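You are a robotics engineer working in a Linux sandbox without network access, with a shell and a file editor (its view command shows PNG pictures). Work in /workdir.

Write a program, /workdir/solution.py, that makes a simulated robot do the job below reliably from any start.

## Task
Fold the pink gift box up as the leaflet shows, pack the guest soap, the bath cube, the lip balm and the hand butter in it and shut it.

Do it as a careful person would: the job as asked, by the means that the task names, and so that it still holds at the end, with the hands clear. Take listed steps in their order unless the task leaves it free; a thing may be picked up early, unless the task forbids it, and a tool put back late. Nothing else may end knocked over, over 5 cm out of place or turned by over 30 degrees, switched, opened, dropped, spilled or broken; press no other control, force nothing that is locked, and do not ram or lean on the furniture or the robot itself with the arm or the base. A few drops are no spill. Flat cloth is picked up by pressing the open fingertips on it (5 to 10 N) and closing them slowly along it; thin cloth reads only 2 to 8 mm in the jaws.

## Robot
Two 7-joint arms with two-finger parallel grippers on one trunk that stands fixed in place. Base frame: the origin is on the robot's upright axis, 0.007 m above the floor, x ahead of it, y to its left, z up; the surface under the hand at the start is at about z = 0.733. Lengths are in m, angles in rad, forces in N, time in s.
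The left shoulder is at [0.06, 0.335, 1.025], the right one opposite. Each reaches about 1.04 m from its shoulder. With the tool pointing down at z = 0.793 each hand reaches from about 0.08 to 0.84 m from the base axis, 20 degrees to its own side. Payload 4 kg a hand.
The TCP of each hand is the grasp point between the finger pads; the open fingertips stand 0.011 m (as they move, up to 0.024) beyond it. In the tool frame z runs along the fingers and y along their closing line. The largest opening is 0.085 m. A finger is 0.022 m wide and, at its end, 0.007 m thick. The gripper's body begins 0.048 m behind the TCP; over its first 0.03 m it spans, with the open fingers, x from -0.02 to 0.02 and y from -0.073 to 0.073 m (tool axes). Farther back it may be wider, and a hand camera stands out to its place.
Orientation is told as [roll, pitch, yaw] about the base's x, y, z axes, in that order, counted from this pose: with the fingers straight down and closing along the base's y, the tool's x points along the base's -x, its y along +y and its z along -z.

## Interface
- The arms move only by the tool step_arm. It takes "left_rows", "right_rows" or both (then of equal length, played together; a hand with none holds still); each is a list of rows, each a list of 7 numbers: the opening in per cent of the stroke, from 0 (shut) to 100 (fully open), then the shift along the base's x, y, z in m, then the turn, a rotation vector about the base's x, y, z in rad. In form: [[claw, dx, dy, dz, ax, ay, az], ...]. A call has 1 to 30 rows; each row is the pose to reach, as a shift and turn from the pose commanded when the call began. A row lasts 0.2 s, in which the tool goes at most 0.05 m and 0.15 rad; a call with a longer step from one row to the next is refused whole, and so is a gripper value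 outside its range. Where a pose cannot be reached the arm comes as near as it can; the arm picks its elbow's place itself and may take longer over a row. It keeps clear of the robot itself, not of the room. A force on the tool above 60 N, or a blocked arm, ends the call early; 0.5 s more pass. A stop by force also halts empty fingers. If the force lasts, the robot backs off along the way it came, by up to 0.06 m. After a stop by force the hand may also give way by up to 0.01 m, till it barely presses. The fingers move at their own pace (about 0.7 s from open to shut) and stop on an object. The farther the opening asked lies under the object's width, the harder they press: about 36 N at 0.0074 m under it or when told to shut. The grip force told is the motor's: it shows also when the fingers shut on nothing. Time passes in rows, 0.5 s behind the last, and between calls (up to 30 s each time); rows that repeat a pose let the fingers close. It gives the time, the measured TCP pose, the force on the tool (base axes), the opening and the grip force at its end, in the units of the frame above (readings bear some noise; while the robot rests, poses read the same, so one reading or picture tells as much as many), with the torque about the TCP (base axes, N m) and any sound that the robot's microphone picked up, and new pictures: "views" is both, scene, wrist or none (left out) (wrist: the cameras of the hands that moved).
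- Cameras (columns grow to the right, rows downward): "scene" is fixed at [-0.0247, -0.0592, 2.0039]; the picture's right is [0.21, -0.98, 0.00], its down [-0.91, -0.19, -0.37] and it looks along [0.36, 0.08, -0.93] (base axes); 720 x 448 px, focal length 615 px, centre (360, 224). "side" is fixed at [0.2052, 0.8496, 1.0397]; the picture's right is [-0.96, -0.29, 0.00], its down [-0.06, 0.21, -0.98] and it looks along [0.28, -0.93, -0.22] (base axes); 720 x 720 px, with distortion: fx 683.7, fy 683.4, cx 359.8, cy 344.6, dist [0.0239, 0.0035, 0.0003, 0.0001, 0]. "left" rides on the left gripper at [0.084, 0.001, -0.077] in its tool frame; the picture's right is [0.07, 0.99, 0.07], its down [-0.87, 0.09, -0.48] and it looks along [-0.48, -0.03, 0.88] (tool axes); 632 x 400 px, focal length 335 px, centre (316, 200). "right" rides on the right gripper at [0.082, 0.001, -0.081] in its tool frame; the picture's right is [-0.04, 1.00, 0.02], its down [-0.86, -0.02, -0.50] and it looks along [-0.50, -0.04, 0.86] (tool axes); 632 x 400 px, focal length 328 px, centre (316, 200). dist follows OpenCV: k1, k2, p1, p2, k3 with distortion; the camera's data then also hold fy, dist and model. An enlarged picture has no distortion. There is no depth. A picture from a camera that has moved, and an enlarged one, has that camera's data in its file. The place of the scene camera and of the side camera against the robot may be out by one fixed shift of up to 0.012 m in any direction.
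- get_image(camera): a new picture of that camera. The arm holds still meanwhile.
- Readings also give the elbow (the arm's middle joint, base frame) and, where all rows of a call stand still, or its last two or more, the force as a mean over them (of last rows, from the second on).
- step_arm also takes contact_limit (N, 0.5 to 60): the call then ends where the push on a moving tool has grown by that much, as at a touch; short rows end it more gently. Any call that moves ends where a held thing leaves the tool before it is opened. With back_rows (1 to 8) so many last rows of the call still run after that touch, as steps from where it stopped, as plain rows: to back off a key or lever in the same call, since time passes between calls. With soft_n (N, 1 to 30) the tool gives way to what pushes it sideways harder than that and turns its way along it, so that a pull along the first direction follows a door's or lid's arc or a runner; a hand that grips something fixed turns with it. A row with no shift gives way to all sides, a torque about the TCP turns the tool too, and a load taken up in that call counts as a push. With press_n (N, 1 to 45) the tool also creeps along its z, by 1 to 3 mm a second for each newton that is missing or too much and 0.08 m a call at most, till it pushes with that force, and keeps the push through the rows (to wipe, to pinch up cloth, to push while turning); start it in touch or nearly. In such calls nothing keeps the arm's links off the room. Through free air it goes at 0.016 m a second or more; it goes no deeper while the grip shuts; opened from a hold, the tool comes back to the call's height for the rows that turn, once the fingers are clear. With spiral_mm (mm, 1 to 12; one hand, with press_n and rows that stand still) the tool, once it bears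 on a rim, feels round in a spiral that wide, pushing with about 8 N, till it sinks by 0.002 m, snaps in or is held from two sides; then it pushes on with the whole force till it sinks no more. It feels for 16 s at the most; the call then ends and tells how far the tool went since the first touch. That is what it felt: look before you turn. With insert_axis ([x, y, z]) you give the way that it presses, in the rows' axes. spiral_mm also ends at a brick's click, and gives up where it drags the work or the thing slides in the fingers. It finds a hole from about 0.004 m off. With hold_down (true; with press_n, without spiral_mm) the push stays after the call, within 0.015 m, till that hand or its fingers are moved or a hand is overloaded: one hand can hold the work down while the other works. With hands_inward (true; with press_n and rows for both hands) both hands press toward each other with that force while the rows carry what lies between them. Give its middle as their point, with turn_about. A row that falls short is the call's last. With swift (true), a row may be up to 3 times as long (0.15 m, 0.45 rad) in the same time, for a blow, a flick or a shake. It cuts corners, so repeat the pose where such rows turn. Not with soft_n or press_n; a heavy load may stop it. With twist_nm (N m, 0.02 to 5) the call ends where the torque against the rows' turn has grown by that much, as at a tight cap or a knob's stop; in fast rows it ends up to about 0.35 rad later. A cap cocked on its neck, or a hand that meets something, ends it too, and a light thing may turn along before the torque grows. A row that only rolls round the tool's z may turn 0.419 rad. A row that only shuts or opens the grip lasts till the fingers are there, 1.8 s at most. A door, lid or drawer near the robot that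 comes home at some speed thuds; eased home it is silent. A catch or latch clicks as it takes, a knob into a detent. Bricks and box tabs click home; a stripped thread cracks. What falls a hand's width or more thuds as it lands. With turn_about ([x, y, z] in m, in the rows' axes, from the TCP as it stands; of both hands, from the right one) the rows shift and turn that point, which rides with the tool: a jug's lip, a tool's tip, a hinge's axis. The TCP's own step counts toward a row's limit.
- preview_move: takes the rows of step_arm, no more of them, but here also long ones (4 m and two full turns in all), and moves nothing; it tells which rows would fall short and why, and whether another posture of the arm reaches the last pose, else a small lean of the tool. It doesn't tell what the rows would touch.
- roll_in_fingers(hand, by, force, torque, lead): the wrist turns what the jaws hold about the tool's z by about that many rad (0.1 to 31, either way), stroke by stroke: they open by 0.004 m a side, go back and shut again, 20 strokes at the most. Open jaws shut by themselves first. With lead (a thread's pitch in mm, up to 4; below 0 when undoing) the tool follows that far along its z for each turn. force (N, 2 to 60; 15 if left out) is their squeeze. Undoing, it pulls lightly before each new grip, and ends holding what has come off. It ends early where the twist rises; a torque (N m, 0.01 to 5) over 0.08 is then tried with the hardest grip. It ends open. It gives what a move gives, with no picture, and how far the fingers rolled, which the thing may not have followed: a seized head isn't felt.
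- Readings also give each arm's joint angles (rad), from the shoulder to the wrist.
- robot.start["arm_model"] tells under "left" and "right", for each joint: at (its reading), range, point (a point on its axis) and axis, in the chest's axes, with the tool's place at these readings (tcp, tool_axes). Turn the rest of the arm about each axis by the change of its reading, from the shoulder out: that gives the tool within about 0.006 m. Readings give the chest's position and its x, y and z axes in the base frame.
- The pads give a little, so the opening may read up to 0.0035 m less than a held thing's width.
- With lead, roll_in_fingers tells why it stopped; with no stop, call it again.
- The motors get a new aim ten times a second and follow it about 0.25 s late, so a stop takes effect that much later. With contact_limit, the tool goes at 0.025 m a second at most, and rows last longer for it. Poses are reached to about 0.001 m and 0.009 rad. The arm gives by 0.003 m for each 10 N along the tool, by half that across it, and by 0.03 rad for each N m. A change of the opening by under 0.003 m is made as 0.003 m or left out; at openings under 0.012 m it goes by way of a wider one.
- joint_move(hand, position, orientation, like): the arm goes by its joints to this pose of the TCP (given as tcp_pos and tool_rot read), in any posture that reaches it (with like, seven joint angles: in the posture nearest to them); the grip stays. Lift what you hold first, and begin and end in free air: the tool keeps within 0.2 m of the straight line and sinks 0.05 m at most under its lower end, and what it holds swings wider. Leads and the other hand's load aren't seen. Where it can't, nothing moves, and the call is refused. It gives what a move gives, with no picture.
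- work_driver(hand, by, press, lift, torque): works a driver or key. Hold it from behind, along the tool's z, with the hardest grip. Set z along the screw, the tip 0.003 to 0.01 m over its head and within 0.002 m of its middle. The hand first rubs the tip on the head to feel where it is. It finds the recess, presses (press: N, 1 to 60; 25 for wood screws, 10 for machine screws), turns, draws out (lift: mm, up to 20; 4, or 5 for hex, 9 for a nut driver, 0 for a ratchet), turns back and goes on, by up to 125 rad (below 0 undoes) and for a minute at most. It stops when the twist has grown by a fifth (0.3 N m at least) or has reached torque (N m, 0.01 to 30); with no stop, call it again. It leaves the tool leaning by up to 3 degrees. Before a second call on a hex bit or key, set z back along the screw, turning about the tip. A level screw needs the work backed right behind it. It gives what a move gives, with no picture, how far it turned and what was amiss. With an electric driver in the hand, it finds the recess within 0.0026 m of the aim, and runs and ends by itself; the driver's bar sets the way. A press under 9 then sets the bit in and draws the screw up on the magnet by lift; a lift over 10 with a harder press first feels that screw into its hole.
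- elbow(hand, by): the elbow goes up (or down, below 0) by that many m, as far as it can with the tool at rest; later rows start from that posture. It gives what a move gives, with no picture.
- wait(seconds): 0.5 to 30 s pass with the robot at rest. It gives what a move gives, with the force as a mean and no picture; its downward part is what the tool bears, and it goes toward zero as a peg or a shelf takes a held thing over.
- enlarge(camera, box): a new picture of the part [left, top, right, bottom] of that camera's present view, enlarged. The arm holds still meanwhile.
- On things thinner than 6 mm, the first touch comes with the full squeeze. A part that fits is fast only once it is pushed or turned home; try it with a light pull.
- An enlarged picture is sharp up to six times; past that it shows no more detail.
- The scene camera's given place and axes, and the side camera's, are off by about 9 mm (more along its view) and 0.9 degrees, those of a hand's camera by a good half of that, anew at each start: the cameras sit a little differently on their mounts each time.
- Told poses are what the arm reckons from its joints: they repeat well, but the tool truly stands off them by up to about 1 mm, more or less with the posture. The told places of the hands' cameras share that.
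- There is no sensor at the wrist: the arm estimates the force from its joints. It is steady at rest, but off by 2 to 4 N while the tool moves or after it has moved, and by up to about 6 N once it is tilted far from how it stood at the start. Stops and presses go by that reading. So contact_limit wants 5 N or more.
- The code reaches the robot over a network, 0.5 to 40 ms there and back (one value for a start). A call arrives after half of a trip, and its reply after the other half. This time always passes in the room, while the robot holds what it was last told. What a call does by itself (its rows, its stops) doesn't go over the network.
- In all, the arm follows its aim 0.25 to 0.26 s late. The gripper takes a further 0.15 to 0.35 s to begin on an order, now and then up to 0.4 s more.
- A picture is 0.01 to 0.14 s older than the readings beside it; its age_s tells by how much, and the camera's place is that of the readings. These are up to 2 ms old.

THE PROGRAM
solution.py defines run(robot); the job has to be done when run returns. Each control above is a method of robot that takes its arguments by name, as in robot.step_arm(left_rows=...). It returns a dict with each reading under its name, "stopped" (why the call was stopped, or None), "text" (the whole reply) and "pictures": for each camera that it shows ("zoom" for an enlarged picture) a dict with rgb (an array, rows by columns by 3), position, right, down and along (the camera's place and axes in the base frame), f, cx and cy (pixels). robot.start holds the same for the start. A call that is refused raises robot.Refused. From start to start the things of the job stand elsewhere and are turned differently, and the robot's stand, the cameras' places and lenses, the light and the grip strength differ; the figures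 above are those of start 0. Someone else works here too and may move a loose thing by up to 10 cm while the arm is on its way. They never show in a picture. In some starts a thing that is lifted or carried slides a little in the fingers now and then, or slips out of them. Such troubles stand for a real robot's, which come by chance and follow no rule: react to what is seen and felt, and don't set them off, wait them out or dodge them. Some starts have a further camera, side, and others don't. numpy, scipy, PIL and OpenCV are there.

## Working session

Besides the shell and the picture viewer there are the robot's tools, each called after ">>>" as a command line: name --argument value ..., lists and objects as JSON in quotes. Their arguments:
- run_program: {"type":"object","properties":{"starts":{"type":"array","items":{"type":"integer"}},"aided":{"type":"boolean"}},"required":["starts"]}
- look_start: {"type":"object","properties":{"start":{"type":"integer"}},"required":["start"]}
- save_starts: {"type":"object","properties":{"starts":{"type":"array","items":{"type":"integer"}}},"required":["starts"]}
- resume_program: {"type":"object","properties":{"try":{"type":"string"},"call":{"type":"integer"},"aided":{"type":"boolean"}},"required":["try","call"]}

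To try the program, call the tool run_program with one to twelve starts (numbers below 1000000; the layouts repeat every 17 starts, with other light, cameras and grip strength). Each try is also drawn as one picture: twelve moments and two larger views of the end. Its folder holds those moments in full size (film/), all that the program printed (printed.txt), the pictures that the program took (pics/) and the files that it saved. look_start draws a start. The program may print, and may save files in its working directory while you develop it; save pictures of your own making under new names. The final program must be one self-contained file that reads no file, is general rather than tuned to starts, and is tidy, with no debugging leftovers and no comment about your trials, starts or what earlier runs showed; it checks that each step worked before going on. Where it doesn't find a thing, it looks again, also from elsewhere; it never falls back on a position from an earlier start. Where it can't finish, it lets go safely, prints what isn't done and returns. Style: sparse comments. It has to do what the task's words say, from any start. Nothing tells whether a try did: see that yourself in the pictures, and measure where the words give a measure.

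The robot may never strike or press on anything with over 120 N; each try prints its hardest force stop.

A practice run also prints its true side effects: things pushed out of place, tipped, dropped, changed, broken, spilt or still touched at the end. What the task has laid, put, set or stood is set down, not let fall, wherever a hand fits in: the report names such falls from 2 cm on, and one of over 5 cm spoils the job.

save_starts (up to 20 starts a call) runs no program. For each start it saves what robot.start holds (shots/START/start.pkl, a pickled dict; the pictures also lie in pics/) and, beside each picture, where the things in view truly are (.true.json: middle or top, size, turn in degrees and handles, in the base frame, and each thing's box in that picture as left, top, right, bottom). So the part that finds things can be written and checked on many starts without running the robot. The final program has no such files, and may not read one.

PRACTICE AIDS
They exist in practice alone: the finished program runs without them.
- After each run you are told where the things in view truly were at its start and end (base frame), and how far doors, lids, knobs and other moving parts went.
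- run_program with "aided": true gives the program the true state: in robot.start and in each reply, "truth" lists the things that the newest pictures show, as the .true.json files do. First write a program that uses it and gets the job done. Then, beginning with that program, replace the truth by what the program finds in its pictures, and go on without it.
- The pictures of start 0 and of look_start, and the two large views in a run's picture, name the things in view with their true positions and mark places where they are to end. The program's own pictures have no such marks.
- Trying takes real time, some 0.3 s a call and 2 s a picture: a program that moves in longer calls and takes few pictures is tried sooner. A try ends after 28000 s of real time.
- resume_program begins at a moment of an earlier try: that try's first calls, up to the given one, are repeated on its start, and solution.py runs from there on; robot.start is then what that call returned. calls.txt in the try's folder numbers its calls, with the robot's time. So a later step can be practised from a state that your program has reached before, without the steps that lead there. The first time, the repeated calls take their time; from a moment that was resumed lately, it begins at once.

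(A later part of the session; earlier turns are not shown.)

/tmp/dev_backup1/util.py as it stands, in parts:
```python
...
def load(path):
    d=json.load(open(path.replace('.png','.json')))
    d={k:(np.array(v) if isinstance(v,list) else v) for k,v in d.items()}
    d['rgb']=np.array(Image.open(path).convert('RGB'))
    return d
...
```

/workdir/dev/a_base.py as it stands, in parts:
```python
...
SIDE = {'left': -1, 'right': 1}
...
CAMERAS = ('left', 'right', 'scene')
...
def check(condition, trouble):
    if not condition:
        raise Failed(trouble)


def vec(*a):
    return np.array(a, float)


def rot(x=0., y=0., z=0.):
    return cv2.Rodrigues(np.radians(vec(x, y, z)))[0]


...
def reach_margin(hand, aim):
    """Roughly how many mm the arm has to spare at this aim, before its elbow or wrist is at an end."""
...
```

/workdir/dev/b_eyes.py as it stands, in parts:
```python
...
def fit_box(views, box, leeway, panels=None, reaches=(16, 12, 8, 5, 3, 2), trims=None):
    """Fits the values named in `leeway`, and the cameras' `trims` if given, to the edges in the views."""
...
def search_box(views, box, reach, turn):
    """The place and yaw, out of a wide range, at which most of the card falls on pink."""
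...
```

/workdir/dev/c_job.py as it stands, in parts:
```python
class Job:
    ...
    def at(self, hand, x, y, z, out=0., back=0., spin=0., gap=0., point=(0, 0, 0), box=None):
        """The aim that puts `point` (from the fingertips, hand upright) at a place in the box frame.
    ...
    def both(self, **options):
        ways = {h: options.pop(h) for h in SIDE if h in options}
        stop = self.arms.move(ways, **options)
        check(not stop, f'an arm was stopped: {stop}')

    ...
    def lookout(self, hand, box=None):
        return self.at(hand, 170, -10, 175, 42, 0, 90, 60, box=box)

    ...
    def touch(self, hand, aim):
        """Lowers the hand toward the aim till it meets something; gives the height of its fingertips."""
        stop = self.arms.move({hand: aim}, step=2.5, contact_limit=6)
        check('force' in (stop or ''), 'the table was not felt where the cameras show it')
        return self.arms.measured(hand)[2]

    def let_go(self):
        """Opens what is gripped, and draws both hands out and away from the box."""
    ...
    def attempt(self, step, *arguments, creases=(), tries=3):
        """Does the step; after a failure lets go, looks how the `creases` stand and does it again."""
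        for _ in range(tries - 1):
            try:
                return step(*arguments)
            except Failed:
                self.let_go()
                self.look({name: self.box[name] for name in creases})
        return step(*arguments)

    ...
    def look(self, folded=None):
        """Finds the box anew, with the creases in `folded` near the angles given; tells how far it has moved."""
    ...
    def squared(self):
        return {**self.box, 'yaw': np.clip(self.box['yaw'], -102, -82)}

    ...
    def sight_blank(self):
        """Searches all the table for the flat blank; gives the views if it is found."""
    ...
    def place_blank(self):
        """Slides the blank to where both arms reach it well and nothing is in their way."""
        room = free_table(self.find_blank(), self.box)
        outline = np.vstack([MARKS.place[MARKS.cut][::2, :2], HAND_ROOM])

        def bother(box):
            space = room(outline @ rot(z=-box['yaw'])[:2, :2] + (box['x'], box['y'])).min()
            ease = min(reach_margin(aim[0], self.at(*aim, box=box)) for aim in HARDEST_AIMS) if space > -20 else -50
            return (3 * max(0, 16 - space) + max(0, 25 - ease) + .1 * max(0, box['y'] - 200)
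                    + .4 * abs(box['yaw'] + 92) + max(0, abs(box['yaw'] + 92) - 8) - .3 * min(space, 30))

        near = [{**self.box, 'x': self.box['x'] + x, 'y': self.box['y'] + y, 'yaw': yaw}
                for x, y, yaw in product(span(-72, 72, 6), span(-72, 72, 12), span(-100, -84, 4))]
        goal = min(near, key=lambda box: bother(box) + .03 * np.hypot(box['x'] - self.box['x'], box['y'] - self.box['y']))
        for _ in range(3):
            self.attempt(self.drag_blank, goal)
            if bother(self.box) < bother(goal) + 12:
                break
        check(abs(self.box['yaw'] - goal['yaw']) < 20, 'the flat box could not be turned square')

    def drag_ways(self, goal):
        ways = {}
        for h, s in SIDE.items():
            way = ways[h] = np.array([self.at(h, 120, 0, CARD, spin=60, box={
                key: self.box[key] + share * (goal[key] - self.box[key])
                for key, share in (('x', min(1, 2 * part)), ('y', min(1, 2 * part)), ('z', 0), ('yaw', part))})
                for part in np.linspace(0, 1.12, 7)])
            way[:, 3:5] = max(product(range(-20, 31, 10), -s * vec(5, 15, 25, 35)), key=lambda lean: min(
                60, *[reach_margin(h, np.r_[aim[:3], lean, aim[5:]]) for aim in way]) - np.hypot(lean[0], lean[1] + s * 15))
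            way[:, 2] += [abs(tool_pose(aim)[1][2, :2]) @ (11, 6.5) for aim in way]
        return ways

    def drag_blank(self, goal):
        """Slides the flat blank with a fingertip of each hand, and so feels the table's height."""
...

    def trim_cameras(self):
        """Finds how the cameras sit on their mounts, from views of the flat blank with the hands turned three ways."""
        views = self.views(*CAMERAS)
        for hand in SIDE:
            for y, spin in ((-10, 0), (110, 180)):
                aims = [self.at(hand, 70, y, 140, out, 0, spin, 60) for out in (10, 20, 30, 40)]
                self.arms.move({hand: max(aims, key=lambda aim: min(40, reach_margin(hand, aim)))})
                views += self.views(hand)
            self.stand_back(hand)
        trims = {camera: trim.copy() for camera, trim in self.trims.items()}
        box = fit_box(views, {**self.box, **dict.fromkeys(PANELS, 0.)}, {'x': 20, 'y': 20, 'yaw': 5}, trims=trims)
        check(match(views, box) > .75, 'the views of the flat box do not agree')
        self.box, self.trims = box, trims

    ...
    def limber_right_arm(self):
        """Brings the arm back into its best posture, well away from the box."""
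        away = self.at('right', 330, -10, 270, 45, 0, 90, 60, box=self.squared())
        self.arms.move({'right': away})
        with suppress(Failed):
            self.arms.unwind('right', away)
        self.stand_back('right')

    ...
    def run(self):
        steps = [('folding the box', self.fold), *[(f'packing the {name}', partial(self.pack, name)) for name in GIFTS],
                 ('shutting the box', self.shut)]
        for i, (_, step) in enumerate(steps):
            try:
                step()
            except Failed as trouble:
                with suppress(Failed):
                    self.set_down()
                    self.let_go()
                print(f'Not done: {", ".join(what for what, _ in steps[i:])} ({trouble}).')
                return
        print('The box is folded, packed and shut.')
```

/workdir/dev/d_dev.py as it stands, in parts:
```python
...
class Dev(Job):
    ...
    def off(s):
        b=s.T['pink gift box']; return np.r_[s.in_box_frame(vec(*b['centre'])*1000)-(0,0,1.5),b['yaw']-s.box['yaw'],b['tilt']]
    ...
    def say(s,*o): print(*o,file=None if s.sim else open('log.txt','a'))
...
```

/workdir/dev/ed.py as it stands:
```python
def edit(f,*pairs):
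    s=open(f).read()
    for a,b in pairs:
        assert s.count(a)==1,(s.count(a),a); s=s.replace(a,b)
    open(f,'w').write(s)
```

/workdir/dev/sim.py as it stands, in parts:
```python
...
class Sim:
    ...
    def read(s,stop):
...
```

```bash
cd /workdir/dev && cat d_dev.py mk.sh sm.py ed.py gt.py; ls /workdir/runs | tail -30
```

```text
import sys,json,pickle,time
def fm(v): return '['+' '.join('%.0f'%x for x in v)+']'
def short(n): return ''.join('G' if w=='wing' else w[0] for w in n.split())
def caller():
    f=sys._getframe(2)
    while f.f_code.co_name in ('go','both','press','stand_back','hover','move','wait','views','look','log','<genexpr>'): f=f.f_back
    return f
class Dev(Job):
    def __init__(s,robot):
        Job.__init__(s,robot); s.T={}; s.shown={}; s.note(robot.start); s.sim=type(robot).__name__=='Sim'; s.nd=0
        st=min(globals().get('STATES',[]),key=lambda q:abs(q['t']-robot.start['t']),default=None)
        if st:
            s.box=st['box']; s.shown=st['shown']; s.pincher=st['pincher']; s.arms.aim={h:vec(*a) for h,a in st['aim'].items()}; s.trims={h:vec(*a) for h,a in st['trims'].items()}
            s.T={**st['T'],**s.T}
        mv,wt=s.arms.move,s.arms.wait
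        def move(ways,*a,**k): r=mv(ways,*a,**k); s.log(ways,r); return r
        def wait(t): wt(t); s.log({})
        s.arms.move,s.arms.wait=move,wait
        def init(e,text): Exception.__init__(e,text); o=(s.arms.reading['t'],'FAILED',[f.name for f in __import__('traceback').extract_stack()[-5:-1] if f.name not in ('check','go','both')],text[:110]); s.say(*o); s.sim or print(*o)
        Failed.__init__=init
    def note(s,r):
        for t in r.get('truth') or []: s.T[t['name'].replace('pink gift box ','')]=t
    def off(s):
        b=s.T['pink gift box']; return np.r_[s.in_box_frame(vec(*b['centre'])*1000)-(0,0,1.5),b['yaw']-s.box['yaw'],b['tilt']]
    def log(s,hs,stop=None):
        r=s.arms.reading; s.note(r); B=rot(z=s.box['yaw']).T; o=[]; f=caller()
        for h in hs:
            w=np.reshape(hs[h],(-1,7))[-1]; m=s.arms.measured(h); e=B@(m-w)[:3]; F=B@s.arms.force(h); ea=(m-w)[3:6]
            if abs(e).max()>3.2 or abs(F).max()>6.5: o.append(f'{h[0].upper()}e{fm(e)}F{fm(F)}')
            if abs(ea).max()>2.5: o.append(f'{h[0].upper()}rot{fm(ea)}')
            if abs(s.arms.gap(h)-w[6])>4.7: o.append(f'{h[0].upper()}gap{s.arms.gap(h):.1f}')
            if not stop and (w!=s.arms.aim[h]).any(): o.append('SYNC')
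        if 'pink gift box' in s.T and abs(s.off()).max()>2.5: o.append('box'+fm(s.off()))
        for n,t in s.T.items():
            if 'now' in t and abs(t['now']-s.shown.get(n,0))>1.4: s.shown[n]=t['now']; o.append('%s=%.0f'%(short(n),t['now']))
        if s.sim:
            o.append('| '+' '.join('%s:%.0f'%kv for kv in s.robot.cont.items() if kv[1]>.15)); s.robot.cont={}
            if s.robot.film: s.robot.snap('%s %d'%(r['t'],f.f_lineno),**s.robot.view)
        o+=[l[:190] for l in r['text'].split('\n') if l and not l.startswith(('t:','left_','right_','chest','left joints allow','right joints allow'))]
        if s.arms.clicks!=getattr(s,'cl',0): s.cl=s.arms.clicks; o.append('clicks=%d'%s.cl)
        if o: s.say(r['t'],f.f_code.co_name[-9:],*o)
        s.state(f)
    def state(s,f):
        r=s.arms.reading
        if not s.sim: open('states.txt','a').write(json.dumps(dict(t=r['t'],fn=f.f_code.co_name,q={h:r[h+'_joint angles'] for h in SIDE},el={h:r[h+'_elbow'] for h in SIDE},box=s.box,pincher=s.pincher,trims={h:list(a) for h,a in s.trims.items()},shown=s.shown,aim={h:list(a) for h,a in s.arms.aim.items()},T={n:{k:v for k,v in t.items() if k in ('centre','yaw','tilt','now','size','foot_top_z')} for n,t in s.T.items()}),default=float)+'\n')
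    def say(s,*o): print(*o,file=None if s.sim else open('log.txt','a'))
    def views(s,*cams):
        V=s.V=Job.views(s,*cams); s.nd+=1
        P={v.camera:dict(v.picture,rgb=cv2.imencode('.png',np.asarray(v.picture['rgb'],np.uint8))[1]) for v in V}
        pickle.dump(dict(fn=caller().f_code.co_name,P=P,r={k:v for k,v in s.arms.reading.items() if k not in ('pictures','arm_model','truth')},a=getattr(s,'folded',None),T=dict(s.T),box=dict(s.box),trims=s.trims,aim=dict(s.arms.aim)),open('d%03d.pkl'%s.nd,'wb'))
        return V
    def look(s,folded=None):
        if s.sim:
            b=s.T['pink gift box']
            if b['tilt']<3: s.box.update(x=b['centre'][0]*1000,y=b['centre'][1]*1000,yaw=b['yaw'])
            s.box.update({n:s.T[n]['now'] for n in PANELS if n in s.T}); s.box['floor']=b['tilt']*('floor' in (folded or {})); return 0
        s.folded=folded or {}; m=Job.look(s,folded); s.folded=None; f=caller(); s.state(f)
        s.say(s.arms.reading['t'],'LOOK d%d'%s.nd,f.f_code.co_name[-9:],'moved %.0f match %.2f'%(m,match(s.V,s.box)),*['%s~%.0f'%(short(n),s.box[n]) for n in PANELS if n in (folded or {}) or n in s.T and abs(s.T[n]['now']-s.box[n])>5],*(['err',s.off().round(1).tolist()] if 'pink gift box' in s.T and abs(s.off()).max()>1.6 else []))
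        return m
    def drag_blank(s,goal):
        p=lambda b:fm([b[k] for k in ('x','y','z','yaw')]); a=p(s.box); Job.drag_blank(s,goal); s.say('DRAG',a,'goal',p(goal),'now',p(s.box))
    def grips_for(s,name,spot,view):
        g=Job.grips_for(s,name,spot,view); s.say('GIFT d%d'%s.nd,name,fm(spot.place),'%.0fx%.0f'%(spot.length,spot.width),'yaw %.0f reach %.0f'%(g[0][5],reach_margin('right',g[0])),*([fm(vec(*s.T[name]['centre'][:2])*1000-spot.place),s.T[name]['size']] if name in s.T else [])); return g
    def packed(s,name):
        r=Job.packed(s,name); s.say('PACKED',name,r,*([fm(s.in_box_frame(vec(*s.T[name]['centre'])*1000))] if name in s.T else [])); return r
#!/bin/bash
# mk.sh 'body of run' [TRY CALL]
cd /workdir/dev; { cat a_base.py; [ -f b_eyes.py ] && cat b_eyes.py; cat c_job.py d_dev.py; python3 st.py "${@:2}"; echo; echo "def run(robot):"; echo "$1" | sed 's/^/    /'; } > ../solution.py; python3 -m py_compile ../solution.py
import sys,glob,re,numpy as np,collections
for r in sorted(glob.glob(f'../runs/{sys.argv[1]}*')):
    o=[]; F=collections.defaultdict(float); mm=1
    for l in open(r+'/log.txt'):
        w=l.split()
        for m in re.findall(r'F\[(.*?)\]',l): F[w[1]]=max(F[w[1]],np.linalg.norm(np.array(m.split(),float)))
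        if 'FAILED' in l: o.append(w[0]+' FAIL '+l.split(']')[-1].strip()[:50])
        elif 'out of reach' in l: o.append(f'{w[0]} {w[1]} OOR')
        elif 'left the tool' in l: o.append(f'{w[0]} {w[1]} LEFT')
        elif 'stopped' in l and w[1] not in ('touch',): o.append(f'{w[0]} {w[1]} stop')
        elif 'SYNC' in l: o.append(f'{w[0]} {w[1]} SYNC')
        if 'heard' in l and 'thud' in l: o.append(f'{w[0]} {w[1]} THUD')
        if w[1]=='LOOK':
            m=float(w[7]); mv=float(w[5]); e=re.search(r'err \[(.*)\]',l); e=np.abs(np.array(e[1].split(','),float)) if e else np.zeros(5)
            if m<.7 or mv>9 or max(e[0],e[1],e[3])>2.5: o.append(f'{w[0]} {w[2]} {w[3]} mv{mv:.0f} m{m} e{e[:2].max():.0f}')
        if w[0]=='PACKED' and 'False' in l: o.append(l.strip())
    print(r[8:],'; '.join(o),'|',' '.join(f'{k}:{v:.0f}' for k,v in F.items() if v>36))
def edit(f,*pairs):
    s=open(f).read()
    for a,b in pairs:
        assert s.count(a)==1,(s.count(a),a); s=s.replace(a,b)
    open(f,'w').write(s)
import json,sys,numpy as np
exec(open('a_base.py').read())
r,name,lo,hi=sys.argv[1],sys.argv[2],float(sys.argv[3]),float(sys.argv[4])
for l in open(f'../runs/{r}/states.txt'):
    d=json.loads(l)
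    if lo<d['t']<hi:
        b=d['box']; f=lambda p:((np.array(p)-(b['x'],b['y'],b['z']))@rot(z=b['yaw'])).round().tolist(); t=d['T'][name]
        print(d['t'],d['fn'],f(d['aim']['right'][:3]),round(d['aim']['right'][6]),'|',f(np.array(t['centre'])*1000),t.get('tilt'),round(t['yaw']-b['yaw']))
039_start5
039_start6
039_start9
040_start1
040_start11
040_start20
040_start6
041_start20
042_start11
042_start20
042_start6
043_start10
043_start11
043_start12
043_start13
043_start15
043_start4
043_start7
043_start8
044_start102
044_start103
044_start104
044_start105
044_start107
044_start108
044_start109
044_start111
044_start112
044_start116
044_start118
```

```bash
cd /workdir/dev && head -40 ../runs/044_start116/log.txt | cut -c1-220; python3 - <<'E'
import json,numpy as np
for i,l in enumerate(open('../runs/044_start116/states.txt')):
    d=json.loads(l)
    if i<16: print(d['t'],d['fn'],np.round(d['q']['right'],2).tolist(),np.round(d['aim']['right']).tolist())
E
```

```text
3.3 park box[-68 -134 6 -11 0]
6.4 park box[-68 -134 6 -11 0]
7.4 ght_blank box[-68 -134 6 -11 0]
10.8 ind_blank box[-3 -3 -0 0 0]
11.8 ght_blank box[-3 -3 -0 0 0]
15.4 rag_blank box[-3 -1 -3 0 0]
16.4 ght_blank box[-3 -1 -3 0 0]
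18.0 rag_blank box[-2 1 -4 0 0]
20.8 touch Le[0 -0 17]F[1 -2 2] box[-2 1 -4 0 0] stopped in row 11 (left hand): the force on the tool changed by as much as was asked; the commanded pose now lies on the row's line, as far along as the tool got
23.7 touch Re[0 -0 18]F[0 -0 2] box[-2 1 -4 0 0] stopped in row 12 (right hand): the force on the tool changed by as much as was asked; the commanded pose now lies on the row's line, as far along as the tool got
25.8 rag_blank Le[-2 -9 8]F[-2 -14 22] Lrot[0 -0 -7] Re[2 -43 8]F[1 -8 17] Rrot[0 -0 -7] box[-4 38 1 1 0] right hand out of reach, approached as far as the arm can: row 7 (row 7: joint 7 at its end (1 is at the shoulder)
25.8 FAILED ['drag_blank', 'drag_blank'] an arm was stopped: out of reach
27.9 let_go Le[1 5 -8]F[1 -1 -1] SYNC box[-4 39 1 1 0]
28.7 let_go box[-4 39 1 1 0]
30.2 let_go box[-4 39 1 1 0]
31.3 let_go Re[-11 3 -121]F[-1 1 -2] box[-3 40 1 1 0] right hand out of reach, approached as far as the arm can: row 3 (row 3: joint 7 at its end (1 is at the shoulder); short by 0.011 m and 0.017 rad)
32.0 let_go box[-3 40 1 1 0]
33.7 let_go box[-3 40 1 1 0]
34.7 attempt box[-3 40 1 1 0]
36.0 attempt box[-3 40 1 1 0]
36.0 LOOK d5 attempt moved 42 match 0.88 err [-2.0, 1.0, 0.7, -0.1, 0.0]
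41.0 rag_blank box[-3 1 -0 -0 0]
43.5 touch Le[-0 -0 21]F[0 -2 1] box[-3 1 -0 -0 0] stopped in row 10 (left hand): the force on the tool changed by as much as was asked; the commanded pose now lies on the row's line, as far along as the tool got
46.0 touch Re[0 -0 21]F[-0 0 2] box[-3 1 -0 -0 0] stopped in row 10 (right hand): the force on the tool changed by as much as was asked; the commanded pose now lies on the row's line, as far along as the tool got
47.1 rag_blank Le[-2 -9 8]F[-2 -12 23] Lrot[0 -0 -7] Re[0 -43 8]F[3 -10 20] Rrot[0 -0 -8] box[-3 4 1 1 0] right hand out of reach, approached as far as the arm can: row 3 (row 3: joint 7 at its end (1 is at the shoulder)
47.1 FAILED ['drag_blank', 'drag_blank'] an arm was stopped: out of reach
49.4 let_go Le[0 5 -8]F[1 -1 -1] SYNC box[-4 6 1 1 0]
50.1 let_go box[-4 6 1 1 0]
51.6 let_go box[-4 6 1 1 0]
52.5 let_go Re[-17 3 -138]F[-1 1 -1] box[-3 8 1 1 0] right hand out of reach, approached as far as the arm can: row 2 (row 2: joint 7 at its end (1 is at the shoulder); short by 0.009 m and 0.0 rad)
53.5 let_go box[-3 8 1 1 0]
55.0 let_go box[-3 8 1 1 0]
56.0 attempt box[-3 8 1 1 0]
56.0 LOOK d7 attempt moved 9 match 0.87 err [-2.8, -0.3, 0.8, 0.4, 0.0]
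58.0 rag_blank box[-3 -0 1 0 0]
59.0 ght_blank box[-3 -0 1 0 0]
60.5 rag_blank box[-3 0 -0 0 0]
62.9 touch Le[0 1 21]F[-0 -1 2] box[-3 0 -0 0 0] stopped in row 10 (left hand): the force on the tool changed by as much as was asked; the commanded pose now lies on the row's line, as far along as the tool got
65.5 touch Re[-0 0 21]F[-0 -0 3] box[-3 0 -0 0 0] stopped in row 10 (right hand): the force on the tool changed by as much as was asked; the commanded pose now lies on the row's line, as far along as the tool got
66.4 rag_blank Le[-2 -4 8]F[-1 -10 24] Lrot[0 -0 -7] Re[-0 -38 9]F[2 -4 19] Rrot[0 -0 -8] box[-3 0 1 0 0] right hand out of reach, approached as far as the arm can: row 2 (row 2: joint 7 at its end (1 is at the shoulder)
3.3 park [-0.1, 0.53, -0.74, 1.32, 0.35, 1.42, 2.52] [516.0, -170.0, 1024.0, 0.0, 0.0, 0.0, 85.0]
6.4 park [-0.65, 0.36, -0.74, 1.99, -0.68, 0.96, 1.94] [410.0, -130.0, 1000.0, 0.0, -45.0, -90.0, 85.0]
7.4 sight_blank [-0.65, 0.36, -0.74, 1.98, -0.68, 0.96, 1.94] [410.0, -130.0, 1000.0, 0.0, -45.0, -90.0, 85.0]
10.8 find_blank [0.12, 0.28, -0.77, 2.41, -2.1, 0.21, 2.62] [274.0, 50.0, 922.0, -8.0, -41.0, -101.0, 60.0]
11.8 sight_blank [0.12, 0.28, -0.77, 2.41, -2.1, 0.21, 2.62] [274.0, 50.0, 922.0, -8.0, -41.0, -101.0, 60.0]
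15.4 drag_blank [0.25, 0.95, -1.23, 1.91, -2.0, -0.86, 3.06] [293.0, 97.0, 816.0, 0.0, -15.0, -71.0, 0.0]
16.4 sight_blank [0.25, 0.95, -1.23, 1.91, -2.0, -0.86, 3.06] [293.0, 97.0, 816.0, 0.0, -15.0, -71.0, 0.0]
18.0 drag_blank [0.29, 1.0, -1.14, 1.94, -1.88, -0.78, 2.98] [291.0, 98.0, 775.0, 0.0, -15.0, -71.0, 0.0]
20.8 touch [0.29, 1.0, -1.14, 1.94, -1.88, -0.78, 2.98] [291.0, 98.0, 775.0, 0.0, -15.0, -71.0, 0.0]
23.7 touch [0.32, 1.03, -1.09, 1.95, -1.82, -0.74, 2.93] [291.0, 98.0, 752.0, -0.0, -15.0, -71.0, 0.0]
25.8 drag_blank [0.14, 1.49, -1.6, 1.87, -1.54, -1.33, 3.06] [338.0, 90.0, 752.0, 0.0, -15.0, -68.0, 0.0]
27.9 let_go [0.14, 1.49, -1.6, 1.87, -1.54, -1.33, 3.06] [338.0, 90.0, 752.0, 0.0, -15.0, -68.0, 0.0]
28.7 let_go [0.14, 1.49, -1.6, 1.87, -1.54, -1.33, 3.06] [338.0, 90.0, 752.0, 0.0, -15.0, -68.0, 0.0]
30.2 let_go [0.14, 1.49, -1.6, 1.87, -1.54, -1.33, 3.06] [338.0, 90.0, 752.0, 0.0, -15.0, -68.0, 0.0]
31.3 let_go [0.13, 1.49, -1.69, 1.88, -1.56, -1.42, 3.06] [344.0, 78.0, 775.0, -0.0, -15.0, -69.0, 0.0]
32.0 let_go [0.04, 1.49, -1.7, 2.0, -1.57, -1.42, 3.03] [336.0, 38.0, 775.0, -0.0, -15.0, -69.0, 0.0]
```

```bash
cd /workdir/dev && head -40 ../runs/044_start107/log.txt | cut -c1-200; grep -h DRAG ../runs/04[34]*/log.txt /dev/null | cut -c1-100; grep -c DRAG ../runs/04[34]*/log.txt
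```

```text
3.9 park box[59 39 -0 48 0]
7.0 park box[59 39 -0 48 0]
8.0 ght_blank box[59 39 -0 48 0]
21.6 touch Le[0 0 22]F[-1 2 4] stopped in row 10 (left hand): the force on the tool changed by as much as was asked; the commanded pose now lies on the row's line, as far along as the tool got
24.2 touch Re[0 -1 22]F[1 2 0] stopped in row 10 (right hand): the force on the tool changed by as much as was asked; the commanded pose now lies on the row's line, as far along as the tool got
27.9 rag_blank Le[-3 -1 6]F[-8 -2 16] Re[6 7 9]F[7 7 14] box[-22 -2 1 -10 0]
30.1 rag_blank box[45 15 1 40 0]
31.2 rag_blank box[45 15 1 40 0]
DRAG [487 90 738 -42] goal [457 150 738 -92] now [469 103 738 -52]
40.4 touch Le[0 0 22]F[0 1 3] stopped in row 9 (left hand): the force on the tool changed by as much as was asked; the commanded pose now lies on the row's line, as far along as the tool got
42.8 touch Re[-0 -0 22]F[-1 2 2] stopped in row 10 (right hand): the force on the tool changed by as much as was asked; the commanded pose now lies on the row's line, as far along as the tool got
46.3 rag_blank Le[-3 -4 6]F[-7 -6 18] Re[4 7 7]F[4 6 10] box[-19 -6 1 -16 0]
48.5 rag_blank box[36 -4 1 23 0]
49.5 rag_blank box[36 -4 1 23 0]
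DRAG [469 103 738 -52] goal [457 150 738 -92] now [450 113 738 -70]
56.9 touch Le[0 0 22]F[-0 0 3] stopped in row 10 (left hand): the force on the tool changed by as much as was asked; the commanded pose now lies on the row's line, as far along as the tool got
59.3 touch Re[-0 -1 22]F[-0 -0 2] stopped in row 9 (right hand): the force on the tool changed by as much as was asked; the commanded pose now lies on the row's line, as far along as the tool got
61.8 rag_blank Le[-1 -6 8]F[-5 -13 22] Re[2 8 9]F[2 8 11] box[-11 9 1 -5 0]
64.7 rag_blank box[23 -1 1 17 0]
65.7 rag_blank box[23 -1 1 17 0]
DRAG [450 113 738 -70] goal [457 150 738 -92] now [454 125 738 -75]
100.3 LOOK d14 ck_crease moved 1 match 0.87
103.2 touch Re[0 -0 14]F[-0 -0 0] stopped in row 6 (right hand): the force on the tool changed by as much as was asked; the commanded pose now lies on the row's line, as far along as the tool got
105.0 ck_crease Le[-0 -1 9]F[-3 -3 18]
106.5 ck_crease Re[-0 -7 1]F[3 -11 5]
109.2 ck_crease Re[0 -6 3]F[5 -10 10] box[0 16 36 -0 40] fw=10 bw=39
112.3 ck_crease box[0 16 36 -0 40]
114.5 ck_crease box[1 6 16 -0 16] fw=1 bw=16
117.5 ck_crease box[1 6 16 -0 16]
118.5 ck_crease box[1 6 16 -0 16]
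118.5 LOOK d15 ck_crease moved 5 match 0.80 f~16 bw~-1 err [-0.3, 1.6, 16.1, -0.5, 16.0]
120.8 ront_wall box[-0 2 16 -0 16]
123.2 ront_wall box[-0 2 16 -0 16]
125.3 ront_wall Le[1 -1 11]F[-5 -2 27] fw=29
127.0 ront_wall fw=59
130.4 LOOK d17 ront_wall moved 5 match 0.91 fw~59 bw~15
136.7 ront_wall fw=127
137.6 fold_wall fw=137 lfe=-4 rfe=-4
138.5 fold_wall Re[-0 -5 4]F[2 -12 10] fw=146 lfe=-22 rfe=-22
139.2 fold_wall Re[-0 -5 4]F[1 -12 8] fw=148 lfe=-31 rfe=-31
DRAG [375 278 733 -109] goal [387 266 733 -92] now [383 266 736 -93]
DRAG [383 266 736 -93] goal [387 266 733 -92] now [385 265 736 -92]
DRAG [368 52 753 -114] goal [410 64 753 -92] now [407 62 744 -97]
DRAG [409 279 744 -70] goal [421 255 744 -92] now [424 257 740 -90]
DRAG [425 133 742 -92] goal [455 157 742 -92] now [447 151 744 -92]
DRAG [447 151 744 -92] goal [455 157 742 -92] now [452 155 744 -92]
DRAG [441 155 748 -76] goal [423 203 748 -92] now [426 200 748 -91]
DRAG [426 200 748 -91] goal [423 203 748 -92] now [424 203 748 -91]
DRAG [424 203 748 -91] goal [423 203 748 -92] now [423 204 748 -92]
DRAG [412 231 737 -106] goal [448 231 737 -92] now [448 233 738 -91]
DRAG [440 188 738 -94] goal [428 188 738 -92] now [436 189 732 -93]
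DRAG [436 189 732 -93] goal [428 188 738 -92] now [435 189 732 -93]
DRAG [435 189 732 -93] goal [428 188 738 -92] now [434 189 732 -93]
DRAG [419 238 758 -68] goal [449 238 758 -96] now [422 241 748 -75]
DRAG [422 241 748 -75] goal [449 238 758 -96] now [425 242 748 -79]
DRAG [425 242 748 -79] goal [449 238 758 -96] now [429 243 748 -82]
DRAG [403 162 737 -143] goal [379 186 737 -96] now [382 187 732 -93]
DRAG [382 187 732 -93] goal [379 186 737 -96] now [381 186 732 -96]
DRAG [465 178 740 -106] goal [453 190 740 -92] now [456 191 734 -92]
DRAG [387 217 743 -94] goal [393 193 743 -92] now [394 199 740 -93]
DRAG [372 163 752 -39] goal [372 199 752 -96] now [375 191 742 -79]
DRAG [375 191 742 -79] goal [372 199 752 -96] now [378 195 742 -90]
DRAG [378 195 742 -90] goal [372 199 752 -96] now [379 196 742 -92]
DRAG [487 90 738 -42] goal [457 150 738 -92] now [469 103 738 -52]
DRAG [469 103 738 -52] goal [457 150 738 -92] now [450 113 738 -70]
DRAG [450 113 738 -70] goal [457 150 738 -92] now [454 125 738 -75]
DRAG [410 360 740 -58] goal [380 288 740 -88] now [384 289 747 -87]
DRAG [384 289 747 -87] goal [380 288 740 -88] now [379 287 746 -88]
DRAG [440 189 734 -94] goal [422 189 734 -92] now [424 190 733 -92]
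DRAG [397 294 743 -102] goal [373 270 743 -92] now [374 272 741 -91]
DRAG [376 278 742 -108] goal [394 278 742 -92] now [392 279 736 -95]
DRAG [410 135 742 -137] goal [428 147 742 -92] now [429 148 738 -92]
../runs/043_start10/log.txt:2
../runs/043_start11/log.txt:1
../runs/043_start12/log.txt:1
../runs/043_start13/log.txt:2
../runs/043_start15/log.txt:3
../runs/043_start4/log.txt:1
../runs/043_start7/log.txt:3
../runs/043_start8/log.txt:3
../runs/044_start102/log.txt:2
../runs/044_start103/log.txt:1
../runs/044_start104/log.txt:1
../runs/044_start105/log.txt:3
../runs/044_start107/log.txt:3
../runs/044_start108/log.txt:2
../runs/044_start109/log.txt:1
../runs/044_start111/log.txt:1
../runs/044_start112/log.txt:1
../runs/044_start116/log.txt:0
../runs/044_start118/log.txt:1
```

```bash
cd /workdir/dev && cat > qs.py <<'E'
import json,numpy as np,glob,sys
for r in sorted(sum([glob.glob(f'../runs/{a}*') for a in sys.argv[1:]],[])):
    S=[json.loads(l) for l in open(r+'/states.txt')]
    o=[]
    for h in ('left','right'):
        q=np.array([d['q'][h] for d in S]); neg=q[:,5]<0
        seg=[]; 
        for i in range(len(S)):
            if neg[i] and (i==0 or not neg[i-1]): a=i
            if neg[i] and (i==len(S)-1 or not neg[i+1]): seg.append('%s%.0f-%.0f'%(S[a]['fn'][:7],S[a]['t'],S[i]['t']))
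        k=abs(q[:,6]).argmax(); k5=abs(q[:,4]).argmax()
        o.append(f"{h[0]}: q7 {q[k,6]:.2f}@{S[k]['fn'][:9]} q5 {q[k5,4]:.2f}@{S[k5]['fn'][:9]} {' '.join(seg[:4])}")
    print(r[8:],'%.0f,%.0f'%(S[len(S)//3]['box']['x'],S[len(S)//3]['box']['y']),' | '.join(o))
E
python3 qs.py 043 044; python3 - <<'E'
import pickle,glob
f=glob.glob('/workdir/shots/*/start.pkl')[0]; d=pickle.load(open(f,'rb'))
m=d['arm_model']['right']; print(m.keys() if isinstance(m,dict) else type(m))
for h in ('left','right'):
    J=d['arm_model'][h]; J=J['joints'] if 'joints' in J else J
    print([j['range'] for j in J])
E
```

```text
043_start10 390,266 l: q7 3.00@fold_back q5 1.63@fold_back  | r: q7 2.49@park q5 1.87@fold_back find_bl10-11 raise_b134-134 fold_ba206-210 fold_ba221-221
043_start11 408,61 l: q7 3.06@break_bac q5 1.14@fold_back  | r: q7 -2.53@park q5 1.88@tuck_lid_ raise_b135-135 fold_ba196-196 fold_ba208-208 pinch_f225-302
043_start12 432,259 l: q7 3.02@lift_side q5 1.42@fold_back  | r: q7 2.30@fold_back q5 1.51@tuck_lid_ raise_b137-137 fold_ba205-205 fold_ba216-216
043_start13 455,156 l: q7 2.96@break_bac q5 1.25@fold_back  | r: q7 2.58@park q5 1.73@tuck_lid_ fold_ba204-204 fold_ba216-216
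043_start15 426,208 l: q7 3.07@trim_came q5 1.52@fold_back  | r: q7 2.37@park q5 1.74@tuck_lid_ raise_b155-155 fold_ba220-220 fold_ba232-232
043_start4 444,232 l: q7 3.02@lift_side q5 1.41@fold_back  | r: q7 2.50@park q5 1.64@tuck_lid_ fold_ba195-195 fold_ba206-206
043_start7 443,188 l: q7 2.96@fold_back q5 1.56@fold_back  | r: q7 2.46@park q5 0.96@fold_back raise_b150-150 fold_ba226-226 fold_ba238-238
043_start8 433,242 l: q7 2.92@fold_back q5 1.60@fold_back  | r: q7 2.78@fold_back q5 1.79@tuck_lid_ fold_ba234-234
044_start102 382,191 l: q7 2.99@lift_side q5 1.71@fold_back  | r: q7 2.50@park q5 1.56@fold_back raise_b137-137 fold_ba199-202 fold_ba214-214 lift_si293-294
044_start103 459,192 l: q7 2.98@lift_side q5 1.24@roll_side  | r: q7 2.42@fold_back q5 1.75@tuck_lid_ fold_ba190-190 fold_ba201-201
044_start104 398,191 l: q7 2.95@lift_side q5 1.66@fold_back  | r: q7 2.48@park q5 2.35@fold_back raise_b118-118 fold_ba181-181 lift_si276-277
044_start105 386,197 l: q7 2.93@lift_side q5 1.70@fold_back  | r: q7 2.60@park q5 1.75@tuck_lid_ raise_b155-155 fold_ba219-219 fold_ba230-230 lift_si309-310
044_start107 454,125 l: q7 2.77@break_bac q5 -0.99@touch  | r: q7 2.48@park q5 0.77@trim_came 
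044_start108 384,292 l: q7 3.00@lift_side q5 1.64@fold_back  | r: q7 2.31@trim_came q5 -1.51@fold_tuck raise_b138-138 fold_ba203-203 fold_ba214-214
044_start109 432,193 l: q7 2.96@lift_side q5 1.60@fold_back  | r: q7 2.51@park q5 1.20@pack raise_b119-119 fold_ba182-182 fold_ba194-194
044_start111 376,273 l: q7 3.01@lift_side q5 1.66@fold_back  | r: q7 2.47@park q5 2.35@fold_back raise_b124-124 fold_ba188-188
044_start112 394,282 l: q7 3.06@lift_side q5 1.59@fold_back  | r: q7 2.44@park q5 2.38@fold_back raise_b123-123 fold_ba187-187
044_start116 315,216 l: q7 2.89@drag_blan q5 -0.52@park  | r: q7 3.06@drag_blan q5 -2.10@find_blan drag_bl15-74
044_start118 433,147 l: q7 2.96@break_bac q5 1.60@fold_back  | r: q7 2.50@park q5 1.76@tuck_lid_ raise_b126-126 fold_ba192-192 fold_ba204-204 lift_si284-285
dict_keys(['at', 'range', 'point', 'axis', 'slides', 'tcp', 'tool_axes'])Traceback (most recent call last):
  File "<stdin>", line 6, in <module>
TypeError: string indices must be integers, not 'str'
```

```bash
cd /workdir/dev && python3 - <<'E'
import pickle,glob,numpy as np
f=glob.glob('/workdir/shots/*/start.pkl')[0]; d=pickle.load(open(f,'rb'))
for h in ('left','right'):
    m=d['arm_model'][h]
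    for k in m: print(h,k,np.round(m[k],3).tolist() if k!='slides' else m[k])
E
ls; ls ../shots | tr '\n' ' '
```

```text
left at [0.343, 0.412, -0.354, 1.339, 0.141, 1.415, 2.449]
left range [[-3.054, 3.054], [-2.199, 2.199], [-3.054, 3.054], [0.035, 2.531], [-3.054, 3.054], [-2.042, 2.042], [-3.054, 3.054]]
left point [[0.06, 0.33, -0.128], [0.062, 0.335, 0.0], [0.143, 0.313, 0.193], [0.219, 0.28, 0.386], [0.373, 0.143, 0.355], [0.454, 0.076, 0.339], [0.454, 0.076, 0.171]]
left axis [[0.0, 0.0, -1.0], [0.336, 0.942, 0.0], [0.377, -0.135, 0.916], [0.615, 0.776, -0.139], [0.761, -0.63, -0.155], [0.638, 0.77, 0.0], [-0.0, 0.0, -1.0]]
left slides [False, False, False, False, False, False, False]
left tcp [0.454, 0.076, 0.029]
left tool_axes [[-1.0, -0.001, 0.0], [-0.001, 1.0, 0.0], [-0.0, 0.0, -1.0]]
right at [-0.584, 0.605, -1.312, 1.493, 0.585, 1.489, 2.413]
right range [[-3.054, 3.054], [-2.199, 2.199], [-3.054, 3.054], [0.035, 2.531], [-3.054, 3.054], [-2.042, 2.042], [-3.054, 3.054]]
right point [[0.06, -0.33, -0.128], [0.057, -0.334, 0.0], [0.153, -0.406, 0.173], [0.25, -0.468, 0.35], [0.402, -0.325, 0.336], [0.48, -0.255, 0.327], [0.48, -0.255, 0.16]]
right axis [[0.0, 0.0, 1.0], [0.552, 0.834, 0.0], [-0.475, 0.314, -0.822], [-0.522, 0.652, 0.55], [-0.744, -0.664, 0.082], [-0.666, 0.746, 0.0], [0.0, 0.0, 1.0]]
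right slides [False, False, False, False, False, False, False]
right tcp [0.48, -0.255, 0.018]
right tool_axes [[-1.0, 0.0, 0.0], [0.0, 1.0, 0.0], [-0.0, 0.0, -1.0]]
a_base.py
b_eyes.py
c_job.py
d_dev.py
ds.py
e1.py
e2.py
e3.py
ed.py
elb.py
flt.sh
g1.py
geo.py
gt.py
last.sh
lay.py
lib0.py
mk.sh
mont.py
old
out.sh
ov.py
pe.py
qs.py
roll.py
rs.py
sim.py
sm.py
st.py
util.py
0 1 10 11 12 13 14 15 16 17 18 19 2 3 4 5 6 7 8 9 
```

```bash
cd /workdir/dev && python3 - <<'E'
import json,glob,numpy as np
seen={}
for f in sorted(glob.glob('../shots/*/pics/*scene*.true.json')):
    s=int(f.split('/')[2]); T=json.load(open(f)); T=T if isinstance(T,list) else T.get('things',T)
    b=[t for t in T if t['name']=='pink gift box']
    if b: seen.setdefault(s%17,[]).append((s,np.round(np.array(b[0]['centre'])*1000).tolist(),b[0]['yaw']))
for k in sorted(seen): print(k,seen[k][:3])
E
```

```text
0 [(0, [401.0, 168.0, 735.0], -143.0), (17, [401.0, 168.0, 735.0], -143.0)]
1 [(1, [464.0, 179.0, 736.0], -106.0), (18, [464.0, 179.0, 736.0], -106.0)]
2 [(19, [387.0, 213.0, 742.0], -94.0), (2, [387.0, 213.0, 742.0], -94.0)]
3 [(3, [373.0, 164.0, 744.0], -39.0)]
4 [(4, [412.0, 230.0, 741.0], -106.0)]
5 [(5, [489.0, 91.0, 741.0], -42.0)]
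6 [(6, [412.0, 363.0, 749.0], -58.0)]
7 [(7, [441.0, 190.0, 735.0], -94.0)]
8 [(8, [416.0, 238.0, 751.0], -68.0)]
9 [(9, [396.0, 293.0, 744.0], -102.0)]
10 [(10, [375.0, 281.0, 738.0], -109.0)]
11 [(11, [363.0, 53.0, 746.0], -114.0)]
12 [(12, [413.0, 280.0, 743.0], -69.0)]
13 [(13, [422.0, 133.0, 746.0], -91.0)]
14 [(14, [316.0, 218.0, 748.0], -101.0)]
15 [(15, [441.0, 157.0, 751.0], -76.0)]
16 [(16, [409.0, 134.0, 740.0], -137.0)]
```

```bash
cd /workdir/dev && grep -n -i "pad\|finger" sim.py | head -20; cat > rm.py <<'E'
exec(open('a_base.py').read())
L=[(401,168,-143),(464,179,-106),(387,213,-94),(373,164,-39),(412,230,-106),(489,91,-42),(412,363,-58),(441,190,-94),(416,238,-68),(396,293,-102),(375,281,-109),(363,53,-114),(413,280,-69),(422,133,-91),(316,218,-101),(441,157,-76),(409,134,-137)]
for i,(x,y,a) in enumerate(L):
    o=[]
    for pair in (1,-1):
        m=[]
        for h,s in SIDE.items():
            for yaw in (a,-92):
                p=rot(z=yaw)@vec(s*150,s*pair*68,0)+(x,y,742)
                m.append(reach_margin(h,np.r_[p,0,0,0,0]))
        o.append(np.round(m).astype(int).tolist())
    print(i,(x,y,a),o)
E
python3 rm.py
```

```text
18:        <geom name="{n}pad" class="h" type="box" pos="0 -.02225 .03225" size=".011 .00325 .01875" friction="{mu}" priority="1"/>
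114:            r[h+'_finger_gap']=2*(.0575*np.sin(np.arcsin(37/57.5)-q)+.0057); r[h+'_gripper_force']=20; r[h+'_elbow']=[0,0,1.3]
0 (401, 168, -143) [[179, 38, 202, 193], [209, 173, 227, 203]]
1 (464, 179, -106) [[138, 100, 174, 137], [216, 235, 238, 234]]
2 (387, 213, -94) [[31, 26, 178, 172], [164, 159, 231, 232]]
3 (373, 164, -39) [[-38, 11, 70, 216], [1, 145, 205, 183]]
4 (412, 230, -106) [[92, 52, 177, 143], [217, 185, 224, 225]]
5 (489, 91, -42) [[93, 136, 32, 165], [133, 216, 161, 210]]
6 (412, 363, -58) [[6, 100, -51, 43], [140, 218, 76, 111]]
7 (441, 190, -94) [[83, 77, 154, 148], [217, 212, 241, 240]]
8 (416, 238, -68) [[-2, 58, 67, 134], [128, 190, 190, 217]]
9 (396, 293, -102) [[82, 54, 131, 107], [201, 181, 178, 180]]
10 (375, 281, -109) [[78, 30, 168, 130], [191, 158, 192, 200]]
11 (363, 53, -114) [[83, 33, 136, 193], [218, 158, 90, 91]]
12 (413, 280, -69) [[4, 65, 42, 106], [137, 194, 161, 183]]
13 (422, 133, -91) [[60, 63, 196, 198], [194, 197, 190, 189]]
14 (316, 218, -101) [[-17, -42, 237, 215], [110, 89, 206, 203]]
15 (441, 157, -76) [[42, 78, 124, 169], [169, 213, 240, 220]]
16 (409, 134, -137) [[173, 50, 185, 208], [201, 184, 217, 182]]
```

```bash
cd /workdir/dev && cp c_job.py old/c_job_044.py && cp b_eyes.py old/b_eyes_044.py && cp a_base.py old/a_base_044.py && python3 - <<'E'
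from ed import edit
s=open('c_job.py').read()
a=s.index("    def drag_ways(self, goal):"); b=s.index("    def trim_cameras(self):")
s=s[:a]+'''    def in_notch(self, hand, room, z, box=None):
        """The aim with the fingertips beside the flat blank, in the corner between a side and an ear."""
        return self.at(hand, 147.5 + room, -SIDE[hand] * (62 + room), z + 1, 0, 8, 90, box=box)

    def push_blank(self, goal):
        """Feels the table's height beside the flat blank, and slides that along loosely between the hands."""
        for _ in range(3):
            self.both(**{h: self.in_notch(h, 8, 80) for h in SIDE})
            before = self.origin
            self.sight_blank()
            if np.linalg.norm(self.origin - before) < 25:
                break
        self.both(**{h: self.in_notch(h, 8, 20) for h in SIDE}, step=25)
        felt = {h: self.touch(h, self.in_notch(h, 8, -22)) - self.in_notch(h, 8, 0)[2] for h in SIDE}
        check(abs(felt['left'] - felt['right']) < 3, 'the hands felt the table at different heights')
        way = [{**self.box, **{key: self.box[key] + part * (goal[key] - self.box[key]) for key in ('x', 'y', 'yaw')}}
               for part in np.linspace(0, 1, 9)]
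        self.both(**{h: [self.in_notch(h, 2.5, felt[h], box) for box in way] for h in SIDE}, step=12, hold=1)
        self.box = {**way[-1], 'z': self.box['z'] + np.mean(list(felt.values()))}
        self.both(**{h: [self.in_notch(h, 8, 6), self.in_notch(h, 8, 50), self.lookout(h)] for h in SIDE})
        views = self.views(*CAMERAS)
        self.box = fit_box(views, search_box(views, self.box, 120, 60), {'x': 20, 'y': 20, 'yaw': 5}, trims=self.trims)

'''+s[b:]
open('c_job.py','w').write(s)
edit('c_job.py',("self.attempt(self.drag_blank, goal)","self.attempt(self.push_blank, goal)"),
("check(abs(self.box['yaw'] - goal['yaw']) < 20,","check(abs(self.box['yaw'] - goal['yaw']) < 15,"),
("return {**self.box, 'yaw': np.clip(self.box['yaw'], -102, -82)}","return {**self.box, 'x': max(390, self.box['x']), 'yaw': np.clip(self.box['yaw'], -102, -82)}"),
("""            except Failed:
                self.let_go()
                self.look({name""","""            except Failed as trouble:
                self.let_go()
                if 'reach' in str(trouble):
                    self.limber_right_arm()
                self.look({name"""))
edit('d_dev.py',("def drag_blank(s,goal):","def push_blank(s,goal):"),("Job.drag_blank(s,goal); s.say('DRAG',a,'goal',p(goal),'now',p(s.box))","Job.push_blank(s,goal); s.say('DRAG',a,'goal',p(goal),'now',p(s.box),*([s.off().round(1)] if s.T else []))"))
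E
./mk.sh 'Dev(robot).place_blank()'
```

```text
(no output)
```

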